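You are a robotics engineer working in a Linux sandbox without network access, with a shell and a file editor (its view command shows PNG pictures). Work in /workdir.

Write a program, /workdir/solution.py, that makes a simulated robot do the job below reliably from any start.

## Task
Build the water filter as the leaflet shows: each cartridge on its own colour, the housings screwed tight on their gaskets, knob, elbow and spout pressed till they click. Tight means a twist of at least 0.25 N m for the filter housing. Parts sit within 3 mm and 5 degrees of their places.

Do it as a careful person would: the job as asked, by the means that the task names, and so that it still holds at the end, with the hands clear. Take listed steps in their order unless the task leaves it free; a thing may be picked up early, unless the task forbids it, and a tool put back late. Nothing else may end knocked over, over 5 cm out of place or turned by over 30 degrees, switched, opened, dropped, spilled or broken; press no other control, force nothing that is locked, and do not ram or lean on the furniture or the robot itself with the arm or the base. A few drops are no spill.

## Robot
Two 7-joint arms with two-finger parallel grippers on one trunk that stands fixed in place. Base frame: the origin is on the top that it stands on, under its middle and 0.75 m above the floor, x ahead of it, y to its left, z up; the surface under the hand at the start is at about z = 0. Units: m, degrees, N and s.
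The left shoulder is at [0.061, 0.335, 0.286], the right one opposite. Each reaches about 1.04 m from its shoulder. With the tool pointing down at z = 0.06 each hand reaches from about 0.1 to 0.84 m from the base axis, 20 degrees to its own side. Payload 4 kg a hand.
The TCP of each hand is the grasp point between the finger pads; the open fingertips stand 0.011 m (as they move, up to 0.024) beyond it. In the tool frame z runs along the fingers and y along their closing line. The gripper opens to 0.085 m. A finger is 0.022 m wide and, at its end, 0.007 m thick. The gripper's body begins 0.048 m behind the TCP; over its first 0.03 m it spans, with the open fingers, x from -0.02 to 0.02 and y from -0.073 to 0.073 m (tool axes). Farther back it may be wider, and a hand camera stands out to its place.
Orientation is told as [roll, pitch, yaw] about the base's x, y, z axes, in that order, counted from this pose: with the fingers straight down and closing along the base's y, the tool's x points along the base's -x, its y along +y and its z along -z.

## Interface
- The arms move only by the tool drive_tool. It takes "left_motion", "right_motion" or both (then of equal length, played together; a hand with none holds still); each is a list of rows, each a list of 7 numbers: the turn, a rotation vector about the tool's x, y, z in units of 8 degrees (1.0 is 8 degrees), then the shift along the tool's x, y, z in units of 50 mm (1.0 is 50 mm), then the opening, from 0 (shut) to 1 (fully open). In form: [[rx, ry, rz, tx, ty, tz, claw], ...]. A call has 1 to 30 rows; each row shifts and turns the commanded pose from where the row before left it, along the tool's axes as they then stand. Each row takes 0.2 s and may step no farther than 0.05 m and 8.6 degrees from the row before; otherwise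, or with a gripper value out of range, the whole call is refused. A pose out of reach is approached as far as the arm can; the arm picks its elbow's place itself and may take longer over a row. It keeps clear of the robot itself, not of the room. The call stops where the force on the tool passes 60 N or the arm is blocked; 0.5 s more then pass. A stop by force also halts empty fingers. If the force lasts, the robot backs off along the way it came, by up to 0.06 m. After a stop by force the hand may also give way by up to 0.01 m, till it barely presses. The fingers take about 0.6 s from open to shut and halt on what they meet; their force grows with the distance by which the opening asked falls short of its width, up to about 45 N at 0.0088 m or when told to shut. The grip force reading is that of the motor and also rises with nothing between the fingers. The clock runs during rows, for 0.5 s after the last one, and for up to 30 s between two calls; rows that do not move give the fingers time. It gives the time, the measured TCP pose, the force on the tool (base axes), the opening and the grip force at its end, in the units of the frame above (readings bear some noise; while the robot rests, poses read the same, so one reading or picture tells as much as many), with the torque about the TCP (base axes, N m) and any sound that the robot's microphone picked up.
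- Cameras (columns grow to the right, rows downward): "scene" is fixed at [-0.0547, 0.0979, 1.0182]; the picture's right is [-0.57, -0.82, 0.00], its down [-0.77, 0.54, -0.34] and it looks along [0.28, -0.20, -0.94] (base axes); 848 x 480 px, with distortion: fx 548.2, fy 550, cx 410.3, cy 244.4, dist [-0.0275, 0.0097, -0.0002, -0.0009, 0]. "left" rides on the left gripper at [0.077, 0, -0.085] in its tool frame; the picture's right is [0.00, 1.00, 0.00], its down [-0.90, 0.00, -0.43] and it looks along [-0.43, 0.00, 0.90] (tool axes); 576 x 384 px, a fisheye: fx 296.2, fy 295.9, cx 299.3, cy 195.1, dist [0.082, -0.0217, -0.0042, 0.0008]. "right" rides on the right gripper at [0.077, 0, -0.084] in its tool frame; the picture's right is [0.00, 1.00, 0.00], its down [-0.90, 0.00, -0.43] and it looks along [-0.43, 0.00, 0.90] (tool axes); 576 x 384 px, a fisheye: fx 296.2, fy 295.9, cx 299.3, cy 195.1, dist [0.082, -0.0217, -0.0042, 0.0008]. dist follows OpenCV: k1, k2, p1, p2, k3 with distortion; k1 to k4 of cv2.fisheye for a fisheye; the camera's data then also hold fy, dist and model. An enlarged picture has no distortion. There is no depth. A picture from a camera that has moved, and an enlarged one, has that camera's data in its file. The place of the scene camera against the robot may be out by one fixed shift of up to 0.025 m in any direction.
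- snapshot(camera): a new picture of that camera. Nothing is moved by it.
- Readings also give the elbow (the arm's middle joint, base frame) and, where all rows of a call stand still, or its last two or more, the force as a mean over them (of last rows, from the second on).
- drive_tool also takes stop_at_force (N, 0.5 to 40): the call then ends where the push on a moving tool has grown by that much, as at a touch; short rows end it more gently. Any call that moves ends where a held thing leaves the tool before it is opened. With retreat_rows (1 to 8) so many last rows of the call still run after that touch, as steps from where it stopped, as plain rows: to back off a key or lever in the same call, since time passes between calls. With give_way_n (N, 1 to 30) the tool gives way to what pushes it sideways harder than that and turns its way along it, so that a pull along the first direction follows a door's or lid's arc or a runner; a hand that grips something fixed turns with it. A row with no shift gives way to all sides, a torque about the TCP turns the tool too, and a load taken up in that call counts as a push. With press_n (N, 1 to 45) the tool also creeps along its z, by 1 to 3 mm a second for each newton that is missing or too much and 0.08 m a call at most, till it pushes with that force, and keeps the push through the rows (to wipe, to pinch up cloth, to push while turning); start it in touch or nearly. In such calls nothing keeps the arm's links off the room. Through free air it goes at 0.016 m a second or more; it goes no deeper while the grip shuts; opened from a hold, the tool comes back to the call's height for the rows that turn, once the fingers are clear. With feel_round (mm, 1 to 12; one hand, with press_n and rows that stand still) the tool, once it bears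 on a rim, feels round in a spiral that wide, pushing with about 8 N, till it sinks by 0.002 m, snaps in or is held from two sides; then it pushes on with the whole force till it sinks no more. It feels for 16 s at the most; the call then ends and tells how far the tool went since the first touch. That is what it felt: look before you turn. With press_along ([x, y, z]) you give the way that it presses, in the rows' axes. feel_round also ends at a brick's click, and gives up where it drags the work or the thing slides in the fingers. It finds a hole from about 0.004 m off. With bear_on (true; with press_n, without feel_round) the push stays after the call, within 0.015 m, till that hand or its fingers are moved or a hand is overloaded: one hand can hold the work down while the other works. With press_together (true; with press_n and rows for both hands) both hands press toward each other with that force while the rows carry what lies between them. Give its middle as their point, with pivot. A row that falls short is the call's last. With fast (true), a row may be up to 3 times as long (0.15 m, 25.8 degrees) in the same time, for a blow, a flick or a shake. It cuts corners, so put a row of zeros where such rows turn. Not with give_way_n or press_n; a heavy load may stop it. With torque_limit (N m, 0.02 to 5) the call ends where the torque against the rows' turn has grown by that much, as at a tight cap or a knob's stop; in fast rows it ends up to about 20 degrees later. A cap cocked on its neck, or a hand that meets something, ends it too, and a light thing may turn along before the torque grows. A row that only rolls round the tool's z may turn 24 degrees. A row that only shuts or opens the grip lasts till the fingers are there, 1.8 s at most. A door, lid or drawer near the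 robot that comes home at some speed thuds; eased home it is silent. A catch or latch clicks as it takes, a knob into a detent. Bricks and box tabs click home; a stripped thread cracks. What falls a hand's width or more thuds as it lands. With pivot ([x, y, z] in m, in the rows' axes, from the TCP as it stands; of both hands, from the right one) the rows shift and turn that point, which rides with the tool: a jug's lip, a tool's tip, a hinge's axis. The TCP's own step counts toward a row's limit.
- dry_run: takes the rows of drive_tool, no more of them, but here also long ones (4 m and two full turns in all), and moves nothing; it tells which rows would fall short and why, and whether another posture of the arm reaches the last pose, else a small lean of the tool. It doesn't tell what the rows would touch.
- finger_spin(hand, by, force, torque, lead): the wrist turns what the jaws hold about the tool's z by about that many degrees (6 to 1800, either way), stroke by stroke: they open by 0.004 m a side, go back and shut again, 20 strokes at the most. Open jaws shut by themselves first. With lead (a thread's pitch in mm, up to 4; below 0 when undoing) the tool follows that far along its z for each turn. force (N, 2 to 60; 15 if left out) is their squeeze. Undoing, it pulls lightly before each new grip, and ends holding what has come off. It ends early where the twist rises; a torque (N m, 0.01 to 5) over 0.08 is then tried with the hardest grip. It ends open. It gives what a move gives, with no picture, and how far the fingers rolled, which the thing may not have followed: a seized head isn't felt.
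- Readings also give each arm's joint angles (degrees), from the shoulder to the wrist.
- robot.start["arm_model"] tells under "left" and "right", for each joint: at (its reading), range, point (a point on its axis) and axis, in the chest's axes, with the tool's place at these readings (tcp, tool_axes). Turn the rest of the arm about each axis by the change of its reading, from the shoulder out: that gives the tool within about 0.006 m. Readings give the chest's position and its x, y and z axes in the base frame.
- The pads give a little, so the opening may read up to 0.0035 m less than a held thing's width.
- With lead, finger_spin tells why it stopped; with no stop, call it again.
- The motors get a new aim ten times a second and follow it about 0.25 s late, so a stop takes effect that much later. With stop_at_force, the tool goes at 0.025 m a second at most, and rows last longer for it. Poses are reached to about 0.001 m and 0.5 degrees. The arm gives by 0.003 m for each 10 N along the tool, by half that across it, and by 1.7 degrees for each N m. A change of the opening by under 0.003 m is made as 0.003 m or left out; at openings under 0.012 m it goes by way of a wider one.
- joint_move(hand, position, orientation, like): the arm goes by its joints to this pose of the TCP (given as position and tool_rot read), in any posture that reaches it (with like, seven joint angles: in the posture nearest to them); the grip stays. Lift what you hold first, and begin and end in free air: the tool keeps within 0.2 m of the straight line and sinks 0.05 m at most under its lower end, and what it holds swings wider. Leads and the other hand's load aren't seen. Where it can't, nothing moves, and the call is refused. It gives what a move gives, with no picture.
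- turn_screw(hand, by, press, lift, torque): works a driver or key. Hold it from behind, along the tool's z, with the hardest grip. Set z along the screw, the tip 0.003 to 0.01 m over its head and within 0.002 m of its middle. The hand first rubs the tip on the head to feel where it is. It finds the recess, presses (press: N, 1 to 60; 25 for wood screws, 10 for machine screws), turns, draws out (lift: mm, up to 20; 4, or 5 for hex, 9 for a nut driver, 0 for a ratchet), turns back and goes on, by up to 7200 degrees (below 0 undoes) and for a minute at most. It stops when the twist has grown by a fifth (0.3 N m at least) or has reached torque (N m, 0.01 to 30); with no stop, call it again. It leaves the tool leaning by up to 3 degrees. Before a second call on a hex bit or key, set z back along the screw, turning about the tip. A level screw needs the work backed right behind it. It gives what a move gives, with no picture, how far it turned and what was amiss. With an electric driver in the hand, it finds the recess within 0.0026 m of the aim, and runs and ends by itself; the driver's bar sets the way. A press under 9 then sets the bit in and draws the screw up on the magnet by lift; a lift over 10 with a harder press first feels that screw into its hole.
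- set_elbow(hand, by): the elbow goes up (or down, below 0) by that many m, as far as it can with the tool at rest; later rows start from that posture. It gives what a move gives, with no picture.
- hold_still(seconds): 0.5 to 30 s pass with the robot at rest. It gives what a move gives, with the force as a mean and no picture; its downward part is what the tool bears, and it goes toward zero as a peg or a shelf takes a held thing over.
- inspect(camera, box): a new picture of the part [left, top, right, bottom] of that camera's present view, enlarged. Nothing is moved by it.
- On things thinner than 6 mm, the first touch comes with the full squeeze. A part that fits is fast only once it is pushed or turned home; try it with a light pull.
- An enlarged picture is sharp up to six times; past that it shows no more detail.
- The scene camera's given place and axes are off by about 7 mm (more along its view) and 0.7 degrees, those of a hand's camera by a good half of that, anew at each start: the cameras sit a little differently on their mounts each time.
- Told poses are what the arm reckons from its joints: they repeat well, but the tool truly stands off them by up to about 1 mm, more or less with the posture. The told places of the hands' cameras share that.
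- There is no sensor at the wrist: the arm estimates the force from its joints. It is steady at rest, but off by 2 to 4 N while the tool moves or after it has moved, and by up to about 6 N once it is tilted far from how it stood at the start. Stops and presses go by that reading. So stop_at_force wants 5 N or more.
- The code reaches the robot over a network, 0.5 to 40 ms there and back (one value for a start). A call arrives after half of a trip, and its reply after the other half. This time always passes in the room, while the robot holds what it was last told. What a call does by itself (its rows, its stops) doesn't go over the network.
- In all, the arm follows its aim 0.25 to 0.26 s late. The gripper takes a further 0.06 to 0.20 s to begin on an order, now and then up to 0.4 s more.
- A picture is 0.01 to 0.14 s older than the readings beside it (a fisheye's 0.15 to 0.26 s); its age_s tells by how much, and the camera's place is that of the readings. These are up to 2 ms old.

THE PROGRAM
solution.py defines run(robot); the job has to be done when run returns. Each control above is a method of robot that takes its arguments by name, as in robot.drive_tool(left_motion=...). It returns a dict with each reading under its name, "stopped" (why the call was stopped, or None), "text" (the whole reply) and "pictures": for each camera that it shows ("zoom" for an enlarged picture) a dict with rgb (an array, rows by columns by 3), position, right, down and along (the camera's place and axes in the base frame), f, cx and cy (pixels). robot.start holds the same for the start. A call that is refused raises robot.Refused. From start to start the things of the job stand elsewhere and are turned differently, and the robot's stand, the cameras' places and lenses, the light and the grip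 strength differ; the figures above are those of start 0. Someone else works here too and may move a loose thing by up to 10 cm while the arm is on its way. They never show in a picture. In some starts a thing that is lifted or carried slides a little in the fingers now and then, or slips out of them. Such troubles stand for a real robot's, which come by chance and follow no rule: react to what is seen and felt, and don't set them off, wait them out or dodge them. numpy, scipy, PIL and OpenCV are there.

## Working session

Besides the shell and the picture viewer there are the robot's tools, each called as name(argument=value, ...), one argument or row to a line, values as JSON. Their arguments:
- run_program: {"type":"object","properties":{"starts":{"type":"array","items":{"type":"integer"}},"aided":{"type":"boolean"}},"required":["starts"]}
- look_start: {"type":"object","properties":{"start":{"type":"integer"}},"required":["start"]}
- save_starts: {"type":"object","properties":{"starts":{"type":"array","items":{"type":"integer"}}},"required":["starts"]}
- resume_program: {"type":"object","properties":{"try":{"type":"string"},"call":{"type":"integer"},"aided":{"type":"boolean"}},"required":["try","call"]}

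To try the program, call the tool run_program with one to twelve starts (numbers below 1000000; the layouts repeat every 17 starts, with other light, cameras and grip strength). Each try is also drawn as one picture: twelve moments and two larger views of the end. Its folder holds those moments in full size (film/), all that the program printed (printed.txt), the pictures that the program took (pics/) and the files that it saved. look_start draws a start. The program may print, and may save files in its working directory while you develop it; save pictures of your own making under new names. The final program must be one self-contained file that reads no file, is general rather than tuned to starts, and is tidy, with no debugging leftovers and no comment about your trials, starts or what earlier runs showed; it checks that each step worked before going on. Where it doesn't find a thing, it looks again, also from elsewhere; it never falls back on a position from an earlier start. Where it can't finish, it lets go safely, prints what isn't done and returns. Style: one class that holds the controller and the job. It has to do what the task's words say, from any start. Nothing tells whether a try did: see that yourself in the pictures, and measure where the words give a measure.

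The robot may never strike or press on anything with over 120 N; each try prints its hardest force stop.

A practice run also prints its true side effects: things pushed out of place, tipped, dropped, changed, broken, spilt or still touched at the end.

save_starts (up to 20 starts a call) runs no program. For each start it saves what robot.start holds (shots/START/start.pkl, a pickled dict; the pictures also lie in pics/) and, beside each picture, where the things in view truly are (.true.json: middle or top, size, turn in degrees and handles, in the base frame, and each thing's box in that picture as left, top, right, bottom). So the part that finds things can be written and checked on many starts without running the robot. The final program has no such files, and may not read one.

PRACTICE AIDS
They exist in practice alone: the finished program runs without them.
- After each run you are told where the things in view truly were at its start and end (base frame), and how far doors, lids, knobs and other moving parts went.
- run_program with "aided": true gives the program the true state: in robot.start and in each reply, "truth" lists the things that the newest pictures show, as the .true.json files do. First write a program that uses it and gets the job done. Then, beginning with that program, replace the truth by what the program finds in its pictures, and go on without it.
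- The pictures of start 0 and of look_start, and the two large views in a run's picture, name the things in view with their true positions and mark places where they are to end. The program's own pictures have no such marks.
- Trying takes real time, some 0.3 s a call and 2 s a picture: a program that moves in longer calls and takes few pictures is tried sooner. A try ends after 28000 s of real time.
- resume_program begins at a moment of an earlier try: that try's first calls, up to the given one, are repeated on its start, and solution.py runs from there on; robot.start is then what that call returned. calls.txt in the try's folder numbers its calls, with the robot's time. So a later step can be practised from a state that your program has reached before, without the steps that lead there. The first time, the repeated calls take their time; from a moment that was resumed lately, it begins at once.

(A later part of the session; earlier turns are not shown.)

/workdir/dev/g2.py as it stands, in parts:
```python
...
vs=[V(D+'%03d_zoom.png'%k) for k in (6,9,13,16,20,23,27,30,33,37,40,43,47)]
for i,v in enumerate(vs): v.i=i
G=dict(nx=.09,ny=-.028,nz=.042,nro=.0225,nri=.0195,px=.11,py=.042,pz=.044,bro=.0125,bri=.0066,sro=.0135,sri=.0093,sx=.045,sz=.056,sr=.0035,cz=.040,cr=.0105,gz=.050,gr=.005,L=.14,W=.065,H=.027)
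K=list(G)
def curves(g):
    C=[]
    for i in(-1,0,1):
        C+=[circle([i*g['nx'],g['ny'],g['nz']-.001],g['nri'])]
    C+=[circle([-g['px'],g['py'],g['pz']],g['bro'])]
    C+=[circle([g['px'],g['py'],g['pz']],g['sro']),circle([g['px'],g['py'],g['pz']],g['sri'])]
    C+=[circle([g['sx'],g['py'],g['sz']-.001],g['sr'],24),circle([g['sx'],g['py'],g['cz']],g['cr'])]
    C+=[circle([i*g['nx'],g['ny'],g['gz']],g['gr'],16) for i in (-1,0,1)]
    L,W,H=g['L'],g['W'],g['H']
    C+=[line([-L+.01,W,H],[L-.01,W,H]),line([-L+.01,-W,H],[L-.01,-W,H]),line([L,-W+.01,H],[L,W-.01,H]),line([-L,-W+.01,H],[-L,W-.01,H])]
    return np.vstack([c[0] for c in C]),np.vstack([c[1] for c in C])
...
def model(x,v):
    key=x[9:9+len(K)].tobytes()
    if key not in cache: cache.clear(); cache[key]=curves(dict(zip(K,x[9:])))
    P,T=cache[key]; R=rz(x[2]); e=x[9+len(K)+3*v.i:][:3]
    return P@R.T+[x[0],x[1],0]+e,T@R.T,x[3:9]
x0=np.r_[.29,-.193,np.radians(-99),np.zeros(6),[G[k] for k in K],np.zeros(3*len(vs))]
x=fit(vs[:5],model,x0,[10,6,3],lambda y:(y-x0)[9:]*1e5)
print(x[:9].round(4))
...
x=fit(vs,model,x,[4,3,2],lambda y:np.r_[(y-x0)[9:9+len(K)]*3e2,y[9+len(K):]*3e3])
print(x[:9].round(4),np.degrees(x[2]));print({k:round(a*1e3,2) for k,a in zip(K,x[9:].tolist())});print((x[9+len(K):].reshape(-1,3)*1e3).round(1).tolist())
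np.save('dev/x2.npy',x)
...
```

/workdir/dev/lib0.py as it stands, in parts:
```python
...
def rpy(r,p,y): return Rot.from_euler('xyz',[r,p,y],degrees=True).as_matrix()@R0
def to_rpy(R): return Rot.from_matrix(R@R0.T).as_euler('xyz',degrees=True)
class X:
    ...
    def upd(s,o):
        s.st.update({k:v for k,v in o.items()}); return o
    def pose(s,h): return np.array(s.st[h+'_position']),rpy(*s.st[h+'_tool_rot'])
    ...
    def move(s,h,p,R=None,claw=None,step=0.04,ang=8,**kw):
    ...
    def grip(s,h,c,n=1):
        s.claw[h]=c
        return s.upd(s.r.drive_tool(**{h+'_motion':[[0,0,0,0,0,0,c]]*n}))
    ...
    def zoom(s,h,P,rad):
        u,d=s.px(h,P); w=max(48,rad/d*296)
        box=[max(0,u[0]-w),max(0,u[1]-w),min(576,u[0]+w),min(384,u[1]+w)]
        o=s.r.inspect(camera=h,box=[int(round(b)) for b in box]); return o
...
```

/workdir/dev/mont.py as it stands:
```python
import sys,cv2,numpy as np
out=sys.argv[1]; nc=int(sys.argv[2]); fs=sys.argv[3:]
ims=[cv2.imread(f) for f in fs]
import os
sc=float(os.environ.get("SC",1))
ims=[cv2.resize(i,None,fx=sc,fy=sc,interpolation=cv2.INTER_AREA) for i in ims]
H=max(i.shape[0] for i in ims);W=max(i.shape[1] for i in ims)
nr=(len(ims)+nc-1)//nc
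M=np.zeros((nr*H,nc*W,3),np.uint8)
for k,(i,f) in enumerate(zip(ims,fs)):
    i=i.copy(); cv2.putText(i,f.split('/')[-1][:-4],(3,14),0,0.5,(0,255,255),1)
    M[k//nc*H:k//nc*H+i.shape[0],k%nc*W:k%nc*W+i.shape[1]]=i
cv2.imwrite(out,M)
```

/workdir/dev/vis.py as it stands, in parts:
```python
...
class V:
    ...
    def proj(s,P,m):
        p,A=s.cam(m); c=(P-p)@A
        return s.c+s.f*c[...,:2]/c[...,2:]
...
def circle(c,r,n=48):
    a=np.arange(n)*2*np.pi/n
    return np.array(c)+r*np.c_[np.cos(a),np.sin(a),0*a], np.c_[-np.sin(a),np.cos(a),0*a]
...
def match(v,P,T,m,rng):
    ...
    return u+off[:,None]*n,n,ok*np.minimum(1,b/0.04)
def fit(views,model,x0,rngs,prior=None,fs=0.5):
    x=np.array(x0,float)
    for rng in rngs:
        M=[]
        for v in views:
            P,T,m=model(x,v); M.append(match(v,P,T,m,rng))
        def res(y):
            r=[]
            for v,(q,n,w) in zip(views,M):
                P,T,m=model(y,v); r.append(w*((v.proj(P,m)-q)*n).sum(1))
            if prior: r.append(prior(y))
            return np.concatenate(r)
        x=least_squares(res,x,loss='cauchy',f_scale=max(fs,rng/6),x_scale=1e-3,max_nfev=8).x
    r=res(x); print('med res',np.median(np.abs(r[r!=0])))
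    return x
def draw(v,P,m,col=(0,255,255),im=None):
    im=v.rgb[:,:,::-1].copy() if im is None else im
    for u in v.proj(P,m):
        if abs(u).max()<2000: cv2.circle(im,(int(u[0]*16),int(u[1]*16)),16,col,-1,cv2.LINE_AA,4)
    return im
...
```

View /workdir/pics/a.png

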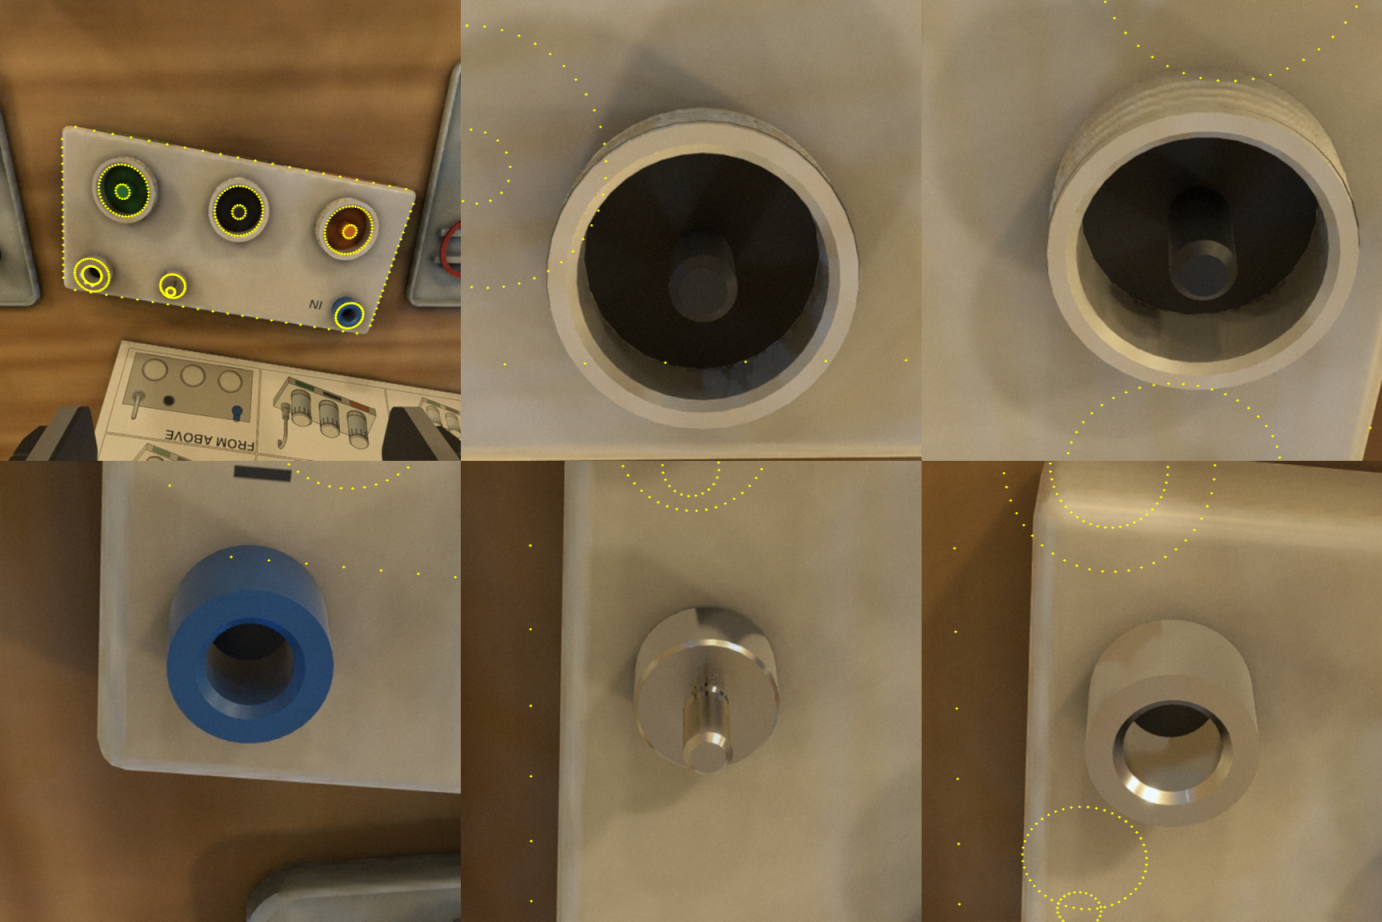

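```bash
cd /workdir; python3 - <<'E'
s=open('dev/vis.py').read()
a=s.index('def fit(');b=s.index('def draw(')
s=s[:a]+'''def fit(views,model,x0,rngs,mu,sig,fs=0.5):
    x=np.array(x0,float)
    for rng in rngs:
        M=[]
        for v in views:
            P,T,m=model(x,v); M.append(match(v,P,T,m,rng))
        def res(y):
            r=[]
            for v,(q,n,w) in zip(views,M):
                P,T,m=model(y,v); r.append(((v.proj(P,m)-q)*n).sum(1))
            return np.concatenate(r)
        w0=np.concatenate([m[2] for m in M]); r=res(x)
        J=np.array([(res(x+1e-6*e)-r)/1e-6 for e in np.eye(len(x))]).T
        d=np.zeros(len(x))
        for c in np.geomspace(rng/2,max(fs,rng/8),8):
            w=w0/(1+((r+J@d)/c)**2)
            d=np.linalg.solve(J.T@(w[:,None]*J)+np.diag(1/sig**2),-J.T@(w*r)-(x-mu)/sig**2)
        x=x+d
    r=res(x); print('med res',np.median(np.abs(r[w0>0])))
    return x
'''+s[b:]
open('dev/vis.py','w').write(s)
s=open('dev/g2.py').read()
a=s.index('x=fit(vs[:5]');b=s.index('print(x[:9].round(4),np')
s=s[:a]+'''def S(a,b): return np.r_[1,1,1,[.002]*3,[.004]*3,[a]*len(K),[b]*(3*len(vs))]
x=fit(vs[:5],model,x0,[8,6,3],x0,S(1e-6,1e-6))
print(x[:9].round(4))
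x=fit(vs,model,x,[16,12,8,8,5],x0,S(3e-4,1e-4))
x=fit(vs,model,x,[5,4,4,3,3,2],x0,S(2e-3,1e-4))
'''+s[b:]
s=s.replace("g['nri'])]\n","g['nri']),circle([i*g['nx'],g['ny'],g['fz']],g['nri']),circle([i*g['nx'],g['ny'],g['nz']-.001],g['nro'])]\n").replace("G=dict(","G=dict(fz=.029,").replace("nro=.0225","nro=.024")
open('dev/g2.py','w').write(s)
E
time python3 dev/g2.py
```

```text
med res 1.0030776848453238
[ 2.9020e-01 -1.9140e-01 -1.7429e+00 -2.4000e-03 -1.2000e-03  3.5000e-03
 -4.4000e-03  4.7000e-03  3.2000e-03]
med res 0.43461386820032033
med res 0.2516597917800303
[ 0.2902 -0.1919 -1.735  -0.0036 -0.0021  0.0066 -0.0057  0.01   -0.0043] -99.40742761014647
{'fz': 44.79, 'nx': 87.59, 'ny': -27.89, 'nz': 45.81, 'nro': 18.64, 'nri': 18.64, 'px': 109.84, 'py': 41.87, 'pz': 45.34, 'bro': 11.92, 'bri': 6.6, 'sro': 13.33, 'sri': 7.42, 'sx': 43.91, 'sz': 55.29, 'sr': 3.52, 'cz': 41.48, 'cr': 10.32, 'gz': 48.63, 'gr': 5.04, 'L': 139.46, 'W': 64.74, 'H': 26.54}
[[-0.2, 0.1, -0.1], [0.2, -0.1, -0.1], [-0.0, -0.1, -0.1], [-0.0, 0.1, -0.1], [0.0, -0.1, -0.1], [0.1, 0.1, 0.0], [0.0, -0.0, -0.0], [-0.2, -0.1, 0.0], [0.1, -0.0, 0.2], [-0.0, 0.3, 0.1], [0.1, 0.0, 0.0], [-0.0, -0.1, -0.0], [-0.0, -0.2, 0.2]]
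real	0m2.550s
user	0m4.314s
sys	0m0.112s
```

View /workdir/pics/a.png

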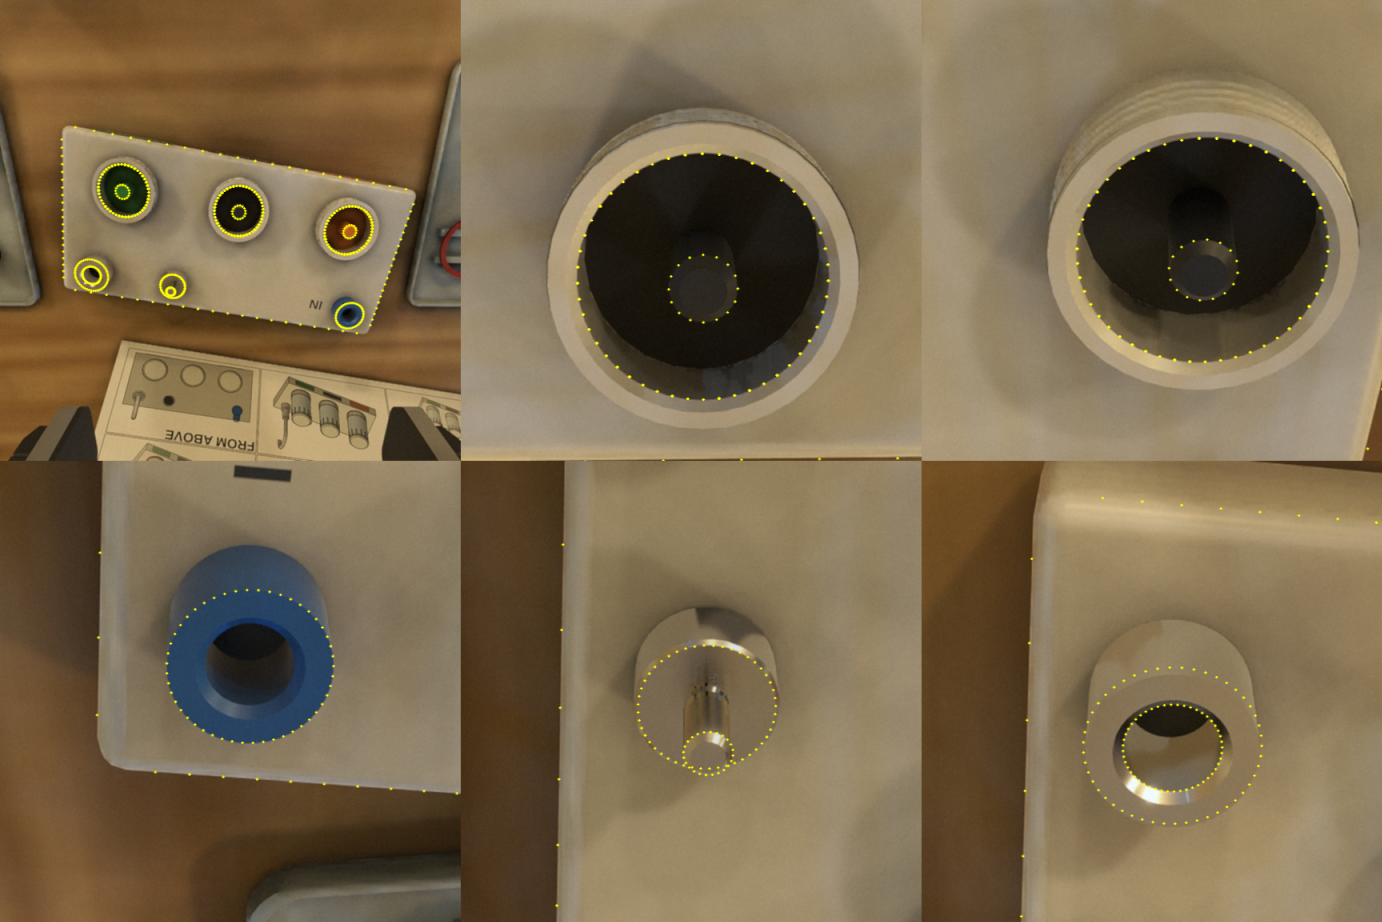

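```bash
cd /workdir; cat > dev/lib1.py <<'E'
class Kin:
    def __init__(s,m,chest):
        s.at=np.radians(m['at']); s.lim=np.radians(m['range']); s.pt=np.array(m['point'])+chest; s.ax=np.array(m['axis']); s.ax/=np.linalg.norm(s.ax,axis=1,keepdims=True)
        s.tcp=np.array(m['tcp'])+chest; s.R=np.array(m['tool_axes']).T
    def fk(s,q):
        R=np.eye(3);t=np.zeros(3);P=[];A=[]
        for i in range(7):
            P.append(R@s.pt[i]+t);A.append(R@s.ax[i])
            Q=Rot.from_rotvec(s.ax[i]*(q[i]-s.at[i])).as_matrix()
            t=t+R@(s.pt[i]-Q@s.pt[i]);R=R@Q
        return R@s.tcp+t,R@s.R,np.array(P),np.array(A)
    def ik(s,p,R):
        w=p-R[:,2]*0.3095-s.pt[1]; sg=s.ax[0][2]
        q=np.array([sg*np.arctan2(w[1],w[0]),0.3,0,1.7,0,1.1,0]); 
        Rq=s.fk(q)[1]; A=s.fk(q)[3][6]; q[6]=Rot.from_matrix(R@Rq.T).as_rotvec()@A
        for i in range(40):
            t,Rq,P,A=s.fk(q); e=np.r_[p-t,Rot.from_matrix(R@Rq.T).as_rotvec()*0.3]
            J=np.r_[np.cross(A,t-P).T,A.T*0.3]; J[:,2]=0
            q=q+np.clip(J.T@np.linalg.solve(J@J.T+1e-5*np.eye(6),e),-.3,.3); q[6]=(q[6]+np.pi)%(2*np.pi)-np.pi
            if abs(e).max()<1e-5: break
        return np.degrees(q)
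class Y(X):
    def __init__(s,robot):
        super().__init__(robot); s.log=open('log.txt','w')
        s.k={h:Kin(ARM[h],np.array([0,0,0.2859])) for h in('left','right')}
    def p(s,*a): print(*a,file=s.log,flush=True)
    def show(s,h,tag=''):
        t=s.st; ex=[l for l in t['text'].split('\n') if not l.startswith(('left','right','time_s','chest'))]
        s.p(tag,'t',t['time_s'],t[h+'_position'],t[h+'_tool_rot'],'F',t[h+'_contact_force'],'Tz',t[h+'_ft_torque'][2],'w',t[h+'_gripper_width'],t[h+'_finger_force'],t['stopped'] or '',ex or '')
    def jm(s,h,p,R):
        p=np.array(p,float); q=s.k[h].ik(p,R)
        s.upd(s.r.joint_move(hand=h,position=p.tolist(),orientation=to_rpy(R).tolist(),like=q.tolist())); s.show(h,'jm'); s.p('   want',q.round().tolist(),'got',np.round(s.st[h+'_joint angles']).tolist())
    def fine(s,h,p,R,**k):
        s.move(h,p,R,**k); s.move(h,p,R); s.show(h,'fine')
    def rel(s,h,d,n=1,claw=None,**kw):
        R=s.pose(h)[1]; 
        if claw is not None: s.claw[h]=claw
        row=[0,0,0]+(R.T@np.array(d)/n/0.05).tolist()+[s.claw[h]]
        return s.upd(s.r.drive_tool(**{h+'_motion':[row]*n},**kw))
    def truth(s,name,cam='scene'):
        o=s.r.snapshot(camera=cam); t=o['truth']; t=t['things'] if isinstance(t,dict) else t
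        for a in t:
            if name in a['name']: s.p('   TRUTH',a['name'],a['centre'],a.get('yaw'),a.get('tilt'),a.get('foot_top_z'))
B0=np.array([0.29,-0.193,0]); BY=-99.4
def bp(x,y,z): return B0+Rot.from_euler('z',BY,degrees=True).apply([x,y,z])
E
python3 -c "
import pickle
print('ARM=',pickle.load(open('shots/2/start.pkl','rb'))['arm_model'])" >> dev/lib1.py
cat > dev/e3.py <<'E'
def run(robot):
    x=Y(robot); h='right'
    x.jm('left',[0.3,0.3,0.3],rpy(0,0,90))
    # elbow: nose points to -y at yaw 180; must point to base +y
    R=rpy(0,0,90); E=np.array([0.305,-0.4805,0.033])
    x.jm(h,E+[0,0,0.17],R); x.fine(h,E+[0,0,0.05],R,claw=0.5); x.zoom(h,E,0.03)
    x.fine(h,E,R); x.zoom(h,E,0.03); x.grip(h,0); x.show(h,'grip'); x.zoom(h,E,0.03)
    x.rel(h,[0,0,0.03],3); x.show(h,'lift'); x.zoom(h,E+[0,0,.03],0.03); x.truth('elbow',h)
    x.move(h,E+[0,0,0.15],R)
    R=rpy(0,0,90+BY+180); T=bp(-0.11,0.042,0.075)
    x.jm(h,T+[0,0,0.1],R); x.fine(h,T+[0,0,0.01],R); x.zoom(h,T-[0,0,0.015],0.035); x.truth('elbow',h)
    for i in range(16):
        x.rel(h,[0,0,-0.005 if i<2 else -0.002]); x.show(h,'dn')
        if x.st[h+'_contact_force'][2]>45: break
    x.grip(h,0,3); x.show(h,'still'); x.zoom(h,T-[0,0,0.015],0.035);x.truth('elbow',h)
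    x.grip(h,0.5); x.show(h,'open'); x.rel(h,[0,0,0.12],4); x.truth('elbow',h)
    # knob
    R=rpy(0,0,90); E=np.array([0.305,-0.415,0.02])
    x.jm(h,E+[0,0,0.17],R); x.fine(h,E+[0,0,0.05],R,claw=0.6)
    x.fine(h,E,R); x.grip(h,0); x.show(h,'grip'); x.zoom(h,E,0.03)
    x.move(h,E+[0,0,0.15],R)
    R=rpy(0,0,130); T=bp(0.044,0.042,0.072)
    x.jm(h,T+[0,0,0.1],R); x.fine(h,T+[0,0,0.004],R); x.zoom(h,T-[0,0,0.015],0.035); x.truth('knob',h)
    x.rel(h,[0,0,-0.03],10,stop_at_force=8); x.show(h,'touch')
    x.rel(h,[0,0,0],15,press_n=20); x.show(h,'press20')
    x.rel(h,[0,0,0],15,press_n=45); x.show(h,'press45')
    x.grip(h,0.6); x.show(h,'open'); x.rel(h,[0,0,0.12],4); x.truth('knob',h); x.truth('base',h)
E
cat dev/lib0.py dev/lib1.py dev/e3.py > solution.py
```

```text
(no output)
```

run_program(
  starts=[2],
  aided=true,
)

```text
start 2: the program ran to its end; ended at 60 s after 56 calls; force stops 0; side effects: wf housing0 on the floor; wf housing2 on the floor; picture: runs/005_start2/film.png
truly, at the start (base frame, m): water filter base middle [0.29, -0.193, 0.028], turned -99.0 degrees; housing gasket middle [0.297, 0.021, 0.014], turned 0.0 degrees; sediment cartridge middle [0.197, 0.105, 0.047], turned 0.0 degrees; housing gasket middle [0.297, 0.105, 0.014], turned 0.0 degrees; carbon cartridge middle [0.197, 0.189, 0.047], turned 0.0 degrees; housing gasket middle [0.297, 0.189, 0.014], turned 0.0 degrees; mineral cartridge middle [0.197, 0.021, 0.047], turned 0.0 degrees; filter housing middle [0.203, -0.419, 0.054], turned 180.0 degrees; filter housing middle [0.094, -0.554, 0.028], turned -148.0 degrees; filter housing middle [0.226, -0.595, 0.032], turned -142.0 degrees; swivel spout middle [0.305, -0.586, 0.073], turned -180.0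 degrees; inlet elbow middle [0.305, -0.489, 0.023], turned 180.0 degrees; tap knob middle [0.305, -0.415, 0.015], turned 180.0 degrees; water filter leaflet middle [0.527, -0.114, 0.133], turned -100.0 degrees; spray bottle trigger middle [0.45, -0.849, 0.097], turned to -0.0 degrees (shut 0.0, open 20.0); filter cartridge tray middle [0.255, 0.105, 0.006], turned 0.0 degrees
truly, at the end (base frame, m): water filter base middle [0.29, -0.193, 0.028], turned -99.0 degrees; housing gasket middle [0.297, 0.021, 0.014], turned 0.0 degrees; sediment cartridge middle [0.197, 0.105, 0.047], turned 0.0 degrees; housing gasket middle [0.297, 0.105, 0.014], turned 0.0 degrees; carbon cartridge middle [0.197, 0.189, 0.047], turned 0.0 degrees; housing gasket middle [0.297, 0.189, 0.014], turned 0.0 degrees; mineral cartridge middle [0.197, 0.021, 0.047], turned 0.0 degrees; filter housing middle [-0.237, -1.393, -0.722], turned 149.0 degrees; filter housing middle [0.094, -0.554, 0.028], turned -148.0 degrees; filter housing middle [0.422, -1.023, -0.722], turned 46.0 degrees; swivel spout middle [0.481, -0.144, 0.086], turned -117.0 degrees; inlet elbow middle [0.386, -0.094, 0.063], turned -101.0 degrees; tap knob middle [0.354, -0.089, 0.064], turned -127.0 degrees; filter housing tray middle [0.373, -0.147, 0.05], turned -117.0 degrees; filter cartridge tray middle [0.255, 0.105, 0.006], turned 0.0 degrees; water filter leaflet middle [0.578, 0.114, 0.133], turned -97.0 degrees
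truly, parts that move: spray bottle trigger turns from 0 (shut) to 20 (open) degrees: -0 at the start, -0 to -0 on the way, -0 at the end
```

```bash
cd /workdir; head -20 runs/005_start2/log.txt | cut -c1-250; P=runs/005_start2/pics; Z=($P/*zoom.png); SC=0.55 python3 dev/mont.py pics/a.png 5 ${Z[@]:0:5}
```

```text
jm t 2.8 [0.2991, 0.3005, 0.3002] [0.0, 0.0, 90.0] F [-0.7, -1.2, -2.9] Tz 0.05 w 0.0852 0.1  
   want [7.0, -8.0, 0.0, 115.0, 0.0, 73.0, 83.0] got [10.0, -8.0, 3.0, 115.0, 0.0, 73.0, 82.0]
jm t 7.4 [0.305, -0.4807, 0.2033] [-0.1, -0.2, 90.0] F [-0.1, -1.4, -0.9] Tz -0.1 w 0.0852 0.1  
   want [-32.0, 5.0, 0.0, 122.0, 0.0, 52.0, -58.0] got [-32.0, 5.0, -0.0, 122.0, -0.0, 52.0, -58.0]
fine t 9.5 [0.3049, -0.4805, 0.0828] [-0.1, 0.1, 90.0] F [0.2, -0.8, 0.3] Tz 0.03 w 0.0428 0.1  
fine t 11.2 [0.306, -0.4808, 0.034] [0.1, -0.1, 90.0] F [0.3, 0.7, 3.1] Tz 0.01 w 0.0428 0.1  
grip t 12.4 [0.3064, -0.4819, 0.0339] [-0.2, -0.2, 89.9] F [0.7, -2.9, 1.4] Tz 0.04 w 0.0201 48.8  
lift t 13.6 [0.3055, -0.4811, 0.0629] [-0.4, -1.1, 90.0] F [0.0, -1.0, -4.1] Tz -0.16 w 0.0201 48.5  
   TRUTH inlet elbow [0.305, -0.498, 0.05] 177.0 13 [0.027, 0.073]
jm t 19.2 [0.3489, -0.091, 0.1747] [0.0, -0.1, 170.9] F [1.3, -1.9, -2.6] Tz -0.26 w 0.0196 48.5  ['heard: thud, thud, thud']
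   want [39.0, 18.0, 0.0, 111.0, 0.0, 50.0, -49.0] got [39.0, 18.0, 0.0, 111.0, -0.0, 50.0, -48.0]
fine t 21.1 [0.3498, -0.0921, 0.0847] [-0.1, 0.3, 170.6] F [1.4, -0.2, -1.3] Tz 0.27 w 0.0192 49.4  
   TRUTH inlet elbow [0.368, -0.096, 0.07] -102.0 21 [0.045, 0.094]
dn t 22.0 [0.35, -0.0919, 0.0825] [0.0, 0.4, 170.6] F [0.4, -2.0, 5.6] Tz 0.16 w 0.0196 48.3  
dn t 22.7 [0.3516, -0.0909, 0.0821] [-0.3, 0.7, 170.4] F [1.4, -3.2, 13.9] Tz 0.04 w 0.0196 48.7  
dn t 23.5 [0.3521, -0.0907, 0.0817] [-0.3, 0.8, 170.3] F [0.9, -3.9, 19.9] Tz -0.09 w 0.0196 48.4  
dn t 24.2 [0.3526, -0.0908, 0.0813] [-0.4, 0.9, 170.3] F [1.1, -3.6, 21.9] Tz -0.07 w 0.0196 49.2  
dn t 24.9 [0.3534, -0.0903, 0.081] [-0.5, 1.0, 170.3] F [1.6, -5.0, 25.2] Tz 0.09 w 0.0196 49.0  
dn t 25.7 [0.354, -0.0903, 0.0808] [-0.6, 1.2, 170.3] F [0.1, -5.7, 30.4] Tz -0.08 w 0.0196 48.6  
dn t 26.4 [0.356, -0.0892, 0.0794] [-1.3, 1.4, 170.1] F [3.0, -5.1, 30.3] Tz -0.19 w 0.0192 48.8  
```

View /workdir/pics/a.png

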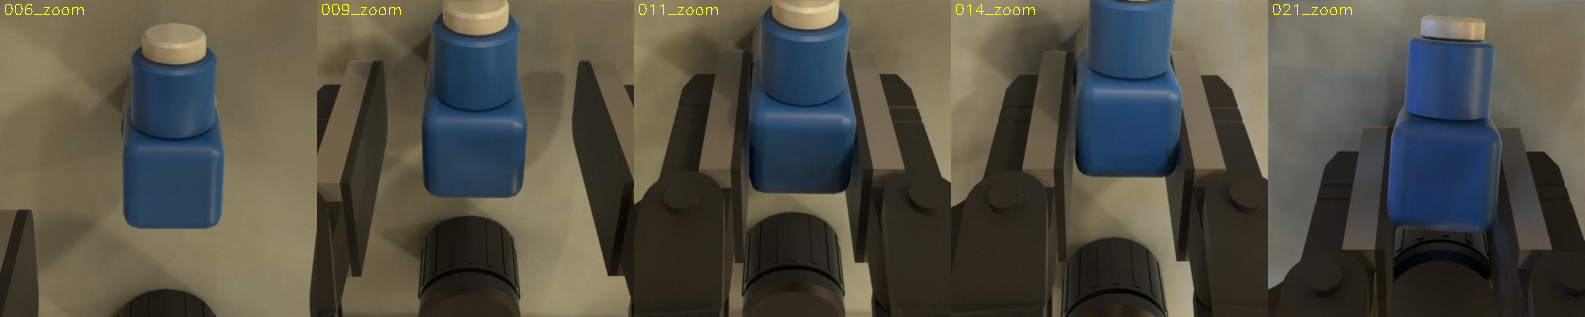

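```bash
cd /workdir; sed -i 's/-0.4805,0.033/-0.4805,0.050/; s/bp(-0.11,0.042,0.075)/bp(-0.11,0.042,0.089)/; s/-0.415,0.02\]/-0.415,0.035]/; s/0.042,0.072)/0.042,0.087)/' dev/e3.py; sed -i 's/x.zoom(h,T-\[0,0,0.015\],0.035)/x.zoom(h,T-[0,0,0.025],0.04)/g' dev/e3.py
cat >> dev/e3.py <<'E'
    x.jm(h,[0.35,-0.5,0.3],rpy(0,0,90))
    h='left'
    # gasket by its outer rim
    R=rpy(0,0,90); E=np.array([0.297,0.021,0.030])
    x.jm(h,E+[0,0,0.15],R); x.fine(h,E+[0,0,0.03],R,claw=0.78); x.fine(h,E,R); x.zoom(h,E-[0,0,0.015],0.045)
    for w in (0.062,0.058,0.055,0.052,0.049,0.046):
        x.grip(h,w/0.085,2); x.show(h,'grip %g'%w); x.zoom(h,E-[0,0,0.015],0.045)
    x.rel(h,[0,0,0.03],3); x.show(h,'lift'); x.zoom(h,E+[0,0,0.015],0.045); x.truth('gasket',h)
E
cat dev/lib0.py dev/lib1.py dev/e3.py > solution.py
```

```text
(no output)
```

run_program(
  starts=[2],
  aided=true,
)

```text
start 2: the program ran to its end; ended at 79 s after 83 calls; force stops 1, the hardest at 60 N; side effects: none; picture: runs/006_start2/film.png
truly, at the start (base frame, m): water filter base middle [0.29, -0.193, 0.028], turned -99.0 degrees; housing gasket middle [0.297, 0.021, 0.014], turned 0.0 degrees; sediment cartridge middle [0.197, 0.105, 0.047], turned 0.0 degrees; housing gasket middle [0.297, 0.105, 0.014], turned 0.0 degrees; carbon cartridge middle [0.197, 0.189, 0.047], turned 0.0 degrees; housing gasket middle [0.297, 0.189, 0.014], turned 0.0 degrees; mineral cartridge middle [0.197, 0.021, 0.047], turned 0.0 degrees; filter housing middle [0.203, -0.419, 0.054], turned 180.0 degrees; filter housing middle [0.094, -0.554, 0.028], turned -148.0 degrees; filter housing middle [0.226, -0.595, 0.032], turned -142.0 degrees; swivel spout middle [0.305, -0.586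, 0.073], turned -180.0 degrees; inlet elbow middle [0.305, -0.489, 0.023], turned 180.0 degrees; tap knob middle [0.305, -0.415, 0.015], turned 180.0 degrees; water filter leaflet middle [0.527, -0.114, 0.133], turned -100.0 degrees; spray bottle trigger middle [0.45, -0.849, 0.097], turned to -0.0 degrees (shut 0.0, open 20.0); filter cartridge tray middle [0.255, 0.105, 0.006], turned 0.0 degrees
truly, at the end (base frame, m): water filter base middle [0.29, -0.193, 0.028], turned -100.0 degrees; housing gasket middle [0.296, 0.022, 0.014], turned 0.0 degrees; sediment cartridge middle [0.197, 0.105, 0.047], turned 0.0 degrees; housing gasket middle [0.297, 0.105, 0.014], turned 0.0 degrees; carbon cartridge middle [0.197, 0.189, 0.047], turned 0.0 degrees; housing gasket middle [0.297, 0.189, 0.014], turned 0.0 degrees; mineral cartridge middle [0.197, 0.021, 0.047], turned 0.0 degrees; filter housing middle [0.203, -0.419, 0.054], turned -180.0 degrees; filter housing middle [0.094, -0.554, 0.028], turned -148.0 degrees; filter housing middle [0.234, -0.564, 0.032], turned 75.0 degrees; swivel spout middle [0.305, -0.586, 0.073], turned -180.0 degrees; inlet elbow middle [0.358, -0.093, 0.049], turned -100.0 degrees; tap knob middle [0.324, -0.243, 0.053], turned -140.0 degrees; filter cartridge tray middle [0.255, 0.105, 0.006], turned 0.0 degrees; water filter leaflet middle [0.527, -0.114, 0.133], turned -100.0 degrees; filter housing tray middle [0.255, -0.505, 0.011], turned -180.0 degrees
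truly, parts that move: spray bottle trigger turns from 0 (shut) to 20 (open) degrees: -0 at the start, -0 to -0 on the way, -0 at the end
```

```bash
cd /workdir; grep -v want runs/006_start2/log.txt | cut -c1-330; P=runs/006_start2/pics; Z=($P/*zoom.png); echo ${#Z[@]}; SC=0.5 python3 dev/mont.py pics/a.png 5 ${Z[@]:3:5} ${Z[@]:10:6}
```

```text
jm t 2.8 [0.2994, 0.2999, 0.3001] [-0.2, 0.1, 90.1] F [0.1, -0.4, -3.5] Tz -0.03 w 0.0852 0.1  
jm t 7.4 [0.3047, -0.4807, 0.2204] [-0.2, -0.1, 89.8] F [0.8, -1.3, -0.8] Tz -0.01 w 0.0852 0.1  
fine t 9.5 [0.3047, -0.4804, 0.1] [0.0, 0.1, 90.2] F [0.4, -0.9, -0.4] Tz 0.14 w 0.0428 0.0  
fine t 11.2 [0.3046, -0.48, 0.0501] [0.1, 0.0, 90.2] F [0.6, -0.8, 0.5] Tz -0.12 w 0.0428 0.1  
grip t 12.4 [0.3047, -0.4801, 0.0502] [0.1, 0.0, 90.2] F [0.6, -0.8, 0.5] Tz -0.12 w 0.018 48.8  
lift t 13.8 [0.3052, -0.4805, 0.0803] [0.1, 0.1, 90.2] F [0.9, -1.6, 0.4] Tz -0.14 w 0.018 48.9  
   TRUTH inlet elbow [0.304, -0.489, 0.053] -180.0 0 [0.034, 0.072]
jm t 18.9 [0.3492, -0.0909, 0.1889] [-0.2, -0.2, 170.4] F [2.0, -1.3, 0.2] Tz 0.02 w 0.018 48.6  
fine t 20.8 [0.3499, -0.092, 0.0986] [0.4, 0.0, 170.5] F [-0.1, -1.7, 0.4] Tz -0.05 w 0.018 48.5  
   TRUTH inlet elbow [0.358, -0.094, 0.072] -99.0 0 [0.052, 0.091]
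dn t 21.6 [0.3492, -0.0919, 0.0942] [0.4, 0.0, 170.5] F [0.5, -1.4, 1.0] Tz -0.02 w 0.018 48.8  
dn t 22.3 [0.3496, -0.0914, 0.0896] [0.4, 0.0, 170.5] F [-0.5, -1.3, -1.2] Tz 0.02 w 0.018 49.2  
dn t 23.1 [0.3495, -0.0914, 0.0871] [0.4, 0.0, 170.5] F [0.4, -0.6, -1.7] Tz -0.08 w 0.018 48.6  
dn t 23.8 [0.3494, -0.0913, 0.0848] [0.4, 0.0, 170.5] F [-0.5, -0.9, 0.7] Tz -0.14 w 0.018 48.2  
dn t 24.6 [0.3494, -0.0915, 0.084] [0.4, 0.0, 170.5] F [1.6, -1.2, 1.5] Tz -0.2 w 0.018 49.1  
dn t 25.3 [0.3494, -0.0914, 0.0816] [0.4, 0.0, 170.5] F [1.1, 0.0, 1.2] Tz -0.12 w 0.018 48.3  
dn t 26.0 [0.3495, -0.0911, 0.0793] [0.4, 0.0, 170.5] F [0.1, -0.3, 0.7] Tz -0.06 w 0.018 48.9  
dn t 26.8 [0.3492, -0.0913, 0.0777] [0.3, 0.1, 170.5] F [2.3, -0.3, 0.3] Tz -0.06 w 0.018 48.7  
dn t 27.5 [0.3493, -0.0912, 0.0775] [0.3, 0.0, 170.5] F [1.1, -1.6, 4.7] Tz -0.09 w 0.018 48.8  
dn t 28.2 [0.3494, -0.0911, 0.0774] [0.3, 0.0, 170.5] F [0.2, -2.4, 9.8] Tz -0.09 w 0.018 48.6  
dn t 29.0 [0.3495, -0.091, 0.0774] [0.2, 0.2, 170.5] F [0.3, -2.5, 14.1] Tz -0.09 w 0.018 48.8  
dn t 29.7 [0.3497, -0.0907, 0.0772] [0.2, 0.2, 170.5] F [-0.3, -3.0, 18.7] Tz -0.09 w 0.018 49.1  
dn t 30.5 [0.3498, -0.0907, 0.0772] [0.2, 0.1, 170.6] F [-2.4, -2.7, 23.5] Tz -0.08 w 0.018 48.2  
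dn t 31.2 [0.3494, -0.091, 0.0762] [0.2, 0.1, 170.5] F [-3.4, -3.6, 27.5] Tz -0.13 w 0.018 48.9  ['heard: snap']
dn t 31.9 [0.3494, -0.0911, 0.0762] [0.1, 0.0, 170.5] F [-5.9, -1.7, 31.4] Tz -0.14 w 0.018 48.6  
dn t 32.7 [0.3494, -0.091, 0.0762] [0.1, 0.1, 170.5] F [-6.8, -2.4, 36.1] Tz -0.15 w 0.018 48.6  
still t 33.8 [0.3494, -0.0911, 0.0762] [0.1, 0.1, 170.5] F [-6.9, -2.6, 35.9] Tz -0.15 w 0.018 48.7  
   TRUTH inlet elbow [0.358, -0.093, 0.049] -99.0 0 [0.03, 0.068]
open t 35.3 [0.3493, -0.0911, 0.0761] [0.1, 0.1, 170.5] F [-0.3, -0.2, 0.1] Tz -0.18 w 0.0428 0.0  
   TRUTH inlet elbow [0.358, -0.093, 0.049] -100.0 0 [0.03, 0.068]
jm t 39.9 [0.305, -0.4149, 0.2052] [-0.1, -0.1, 90.0] F [0.3, -1.8, 1.8] Tz -0.09 w 0.0428 0.1  
fine t 42.0 [0.3047, -0.4153, 0.0853] [0.0, -0.1, 90.0] F [0.7, -1.3, -0.6] Tz -0.05 w 0.0508 0.0  
fine t 43.7 [0.3048, -0.4151, 0.0355] [-0.1, 0.2, 90.0] F [1.1, -2.9, 0.2] Tz -0.08 w 0.0508 0.1  
grip t 45.3 [0.3047, -0.415, 0.0355] [-0.1, 0.2, 90.0] F [1.7, -0.2, 0.0] Tz -0.14 w 0.026 49.3  
jm t 49.2 [0.3245, -0.243, 0.1865] [0.2, -0.1, 130.0] F [0.0, -1.7, 0.2] Tz 0.2 w 0.026 48.9  
fine t 51.2 [0.325, -0.243, 0.0915] [-0.1, -0.1, 129.8] F [-0.6, -1.1, 0.0] Tz -0.1 w 0.026 49.2  
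   TRUTH tap knob [0.326, -0.244, 0.071] -140.0 0 [0.06, 0.082]
touch t 52.7 [0.3253, -0.2431, 0.0857] [-0.1, -0.1, 129.8] F [-1.5, -1.8, 1.4] Tz -0.05 w 0.026 48.9 stopped in row 4 (right hand): the force on the tool changed by as much as was asked; the commanded pose now lies on the row's line, as far along as the tool got ["stopped in row 4 (right hand): the force on the tool changed by a
press20 t 56.2 [0.3243, -0.2427, 0.0743] [-0.2, 0.4, 130.0] F [-3.7, 0.8, 22.7] Tz 0.08 w 0.026 49.3  
press45 t 59.4 [0.3247, -0.2438, 0.054] [-0.1, 0.2, 129.9] F [0.2, -1.1, 3.9] Tz -0.05 w 0.0257 48.3 stopped in row 14 (right hand): the force on the tool passed its limit at 60 N (the readings are from after the stop); the commanded pose is now the measured one ['heard: snap', 'stops so far: 1, the hardest at 60 N', 'stopped in
open t 60.3 [0.3246, -0.2438, 0.0538] [-0.1, 0.2, 129.9] F [0.9, -1.4, 0.0] Tz -0.03 w 0.0512 0.0  ['stops so far: 1, the hardest at 60 N']
   TRUTH tap knob [0.324, -0.243, 0.053] -140.0 0 [0.042, 0.064]
   TRUTH water filter base [0.29, -0.193, 0.028] -100.0 0 [0.0, 0.056]
jm t 64.6 [0.3498, -0.5007, 0.3005] [-0.1, -0.2, 90.1] F [-2.1, -0.6, 0.4] Tz -0.11 w 0.0512 0.1  ['stops so far: 1, the hardest at 60 N']
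jm t 67.7 [0.2971, 0.0203, 0.1798] [-0.2, -0.1, 90.0] F [0.2, -0.6, -1.7] Tz -0.05 w 0.0852 0.1  ['stops so far: 1, the hardest at 60 N']
fine t 69.5 [0.297, 0.0208, 0.0603] [-0.4, 0.2, 90.1] F [-0.1, -1.3, -1.4] Tz 0.13 w 0.0665 0.1  ['stops so far: 1, the hardest at 60 N']
fine t 71.0 [0.2972, 0.0212, 0.0301] [0.3, 0.1, 90.1] F [1.2, -0.3, -1.6] Tz -0.08 w 0.0665 0.0  ['stops so far: 1, the hardest at 60 N']
grip 0.062 t 72.2 [0.2972, 0.0212, 0.0301] [0.3, 0.1, 89.6] F [0.4, 0.0, -2.0] Tz -0.07 w 0.0624 0.0  ['stops so far: 1, the hardest at 60 N']
grip 0.058 t 73.4 [0.2972, 0.0212, 0.03] [0.3, 0.1, 89.6] F [0.5, 0.1, -1.9] Tz -0.08 w 0.0585 0.0  ['stops so far: 1, the hardest at 60 N']
grip 0.055 t 74.4 [0.2972, 0.0212, 0.03] [0.3, 0.1, 89.6] F [0.2, 0.1, -2.1] Tz -0.08 w 0.0556 0.8  ['stops so far: 1, the hardest at 60 N']
grip 0.052 t 75.6 [0.2972, 0.0212, 0.03] [0.3, 0.1, 89.6] F [0.5, 0.3, -2.0] Tz -0.08 w 0.0524 0.2  ['stops so far: 1, the hardest at 60 N']
grip 0.049 t 76.8 [0.2972, 0.0213, 0.03] [0.3, 0.0, 89.6] F [0.4, 0.1, -2.0] Tz -0.07 w 0.0496 0.4  ['stops so far: 1, the hardest at 60 N']
grip 0.046 t 78.0 [0.2972, 0.0213, 0.0299] [0.3, 0.0, 89.6] F [0.5, 0.0, -2.0] Tz -0.07 w 0.0464 0.6  ['stops so far: 1, the hardest at 60 N']
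lift t 79.2 [0.2973, 0.0206, 0.0603] [0.3, 0.1, 89.6] F [-0.9, -0.7, -2.9] Tz -0.19 w 0.0464 0.0  ['stops so far: 1, the hardest at 60 N']
   TRUTH housing gasket [0.296, 0.022, 0.014] 0.0 0 [0.012, 0.015]
   TRUTH housing gasket [0.297, 0.105, 0.014] 0.0 0 [0.012, 0.015]
   TRUTH housing gasket [0.297, 0.189, 0.014] 0.0 0 [0.012, 0.015]
16
```

View /workdir/pics/a.png

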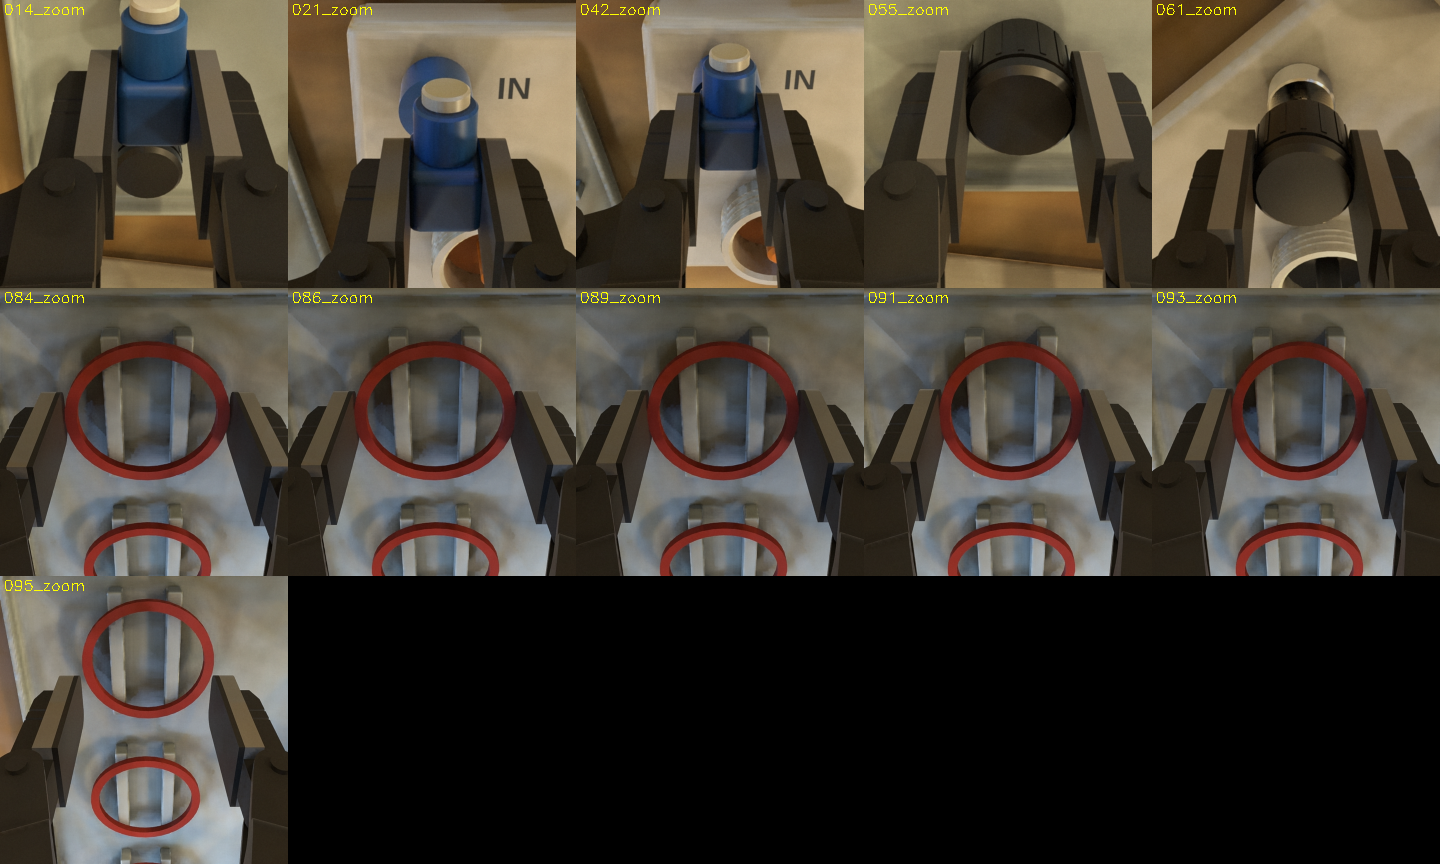

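```bash
cd /workdir; sed -i "s/if not l.startswith(('left','right','time_s','chest'))/if not l.startswith(('left','right','time_s','chest','stops so','stopped in'))/; s/t\['stopped'\] or '',ex/(t['stopped'] or '')[:90],ex/; s/; s.p('   want'.*$//" dev/lib1.py
cat > dev/e4.py <<'E'
def run(robot):
    x=Y(robot)
    x.jm('right',[0.35,-0.55,0.3],rpy(0,0,90))
    h='left'
    # gasket by its wall: closing along world x
    R=rpy(0,0,90); C=np.array([0.297,0.021,0.0345]); off=np.array([-0.0252,0,0]); E=C+off
    x.jm(h,E+[0,0,0.15],R); x.fine(h,E+[0,0,0.03],R,claw=0.22); x.fine(h,E,R); x.zoom(h,C-[0,0,0.02],0.045)
    x.grip(h,0); x.show(h,'grip'); x.zoom(h,C-[0,0,0.02],0.045)
    x.rel(h,[0,0,0.03],3); x.show(h,'lift'); x.zoom(h,C+[0,0,0.01],0.045); x.truth('gasket',h)
    x.move(h,E+[0,0,0.12],R)
    N=bp(-0.088,-0.028,0.046); T=N+off+[0,0,0.024]
    x.move(h,T+[0,0,0.07],R); x.fine(h,T+[0,0,0.004],R); x.zoom(h,N,0.045); x.truth('gasket',h)
    for i in range(5):
        x.rel(h,[0,0,-0.0015]); x.show(h,'dn')
        if x.st[h+'_contact_force'][2]>3: break
    x.zoom(h,N,0.045)
    x.grip(h,0.22); x.show(h,'open'); x.rel(h,[0,0,0.03],3); x.zoom(h,N,0.045); x.truth('gasket',h)
    x.rel(h,[0,0,0.08],3)
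    # cartridge
    R=rpy(0,0,90); E=np.array([0.197,0.105,0.085])
    x.move(h,E+[0,0,0.1],R,claw=0.75); x.fine(h,E,R); x.grip(h,0); x.show(h,'grip'); x.zoom(h,E,0.045)
    x.rel(h,[0,0,0.11],4); T=N+[0,0,0.081]
    x.move(h,T+[0,0,0.07],R); x.fine(h,T+[0,0,0.008],R); x.zoom(h,N+[0,0,0.04],0.07); x.truth('sediment',h)
    for i in range(14):
        x.rel(h,[0,0,-0.003]); x.show(h,'dn')
        if x.st[h+'_contact_force'][2]>20: break
    x.grip(h,0.75); x.show(h,'open'); x.rel(h,[0,0,0.1],3); x.truth('sediment',h)
    x.jm(h,[0.3,0.3,0.3],rpy(0,0,90))
    h='right'
    R=rpy(0,0,90); E=np.array([0.203,-0.419,0.095])
    x.p(x.k[h].ik(E,R).round())
    R=Rot.from_rotvec(np.radians(15)*np.array([-0.53,-0.85,0])*-1).as_matrix()@rpy(0,0,148)
    x.p(x.k[h].ik(E,R).round(), R[:,2])
    x.jm(h,E+[0,0,0.15],R); x.move(h,E+[0,0,0.15],R,claw=1);x.fine(h,E,R); x.grip(h,0); x.show(h,'grip'); x.zoom(h,E-[0,0,0.04],0.07)
    x.rel(h,[0,0,0.18],5)
    R=Rot.from_euler('z',75,degrees=True).as_matrix()@R; T=N+[0,0,0.091]
    x.jm(h,T+[0,0,0.12],R); x.fine(h,T+[0,0,0.08],R); x.zoom(h,N+[0,0,0.1],0.09); x.truth('housing',h)
    x.fine(h,T+[0,0,0.004],R); x.zoom(h,N+[0,0,0.04],0.07)
    for i in range(10):
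        x.rel(h,[0,0,-0.002]); x.show(h,'dn')
        if x.st[h+'_contact_force'][2]>8: break
    x.grip(h,1); x.show(h,'open'); x.rel(h,[0,0,0.08],3); x.truth('filter housing',h)
    x.jm(h,[0.35,-0.55,0.3],rpy(0,0,90))
    h='left'; R=rpy(0,0,120); T=N+[0,0,0.088]
    x.jm(h,T+[0,0,0.1],R); x.move(h,T+[0,0,0.1],R,claw=1); x.fine(h,T,R); x.zoom(h,N+[0,0,0.04],0.07)
    for i in range(5):
        x.upd(robot.finger_spin(hand=h,by=360,force=30,torque=0.4,lead=3)); x.show(h,'spin'); x.truth('filter',h)
        x.p(x.st['text'][-400:])
E
cat dev/lib0.py dev/lib1.py dev/e4.py > solution.py
```

```text
(no output)
```

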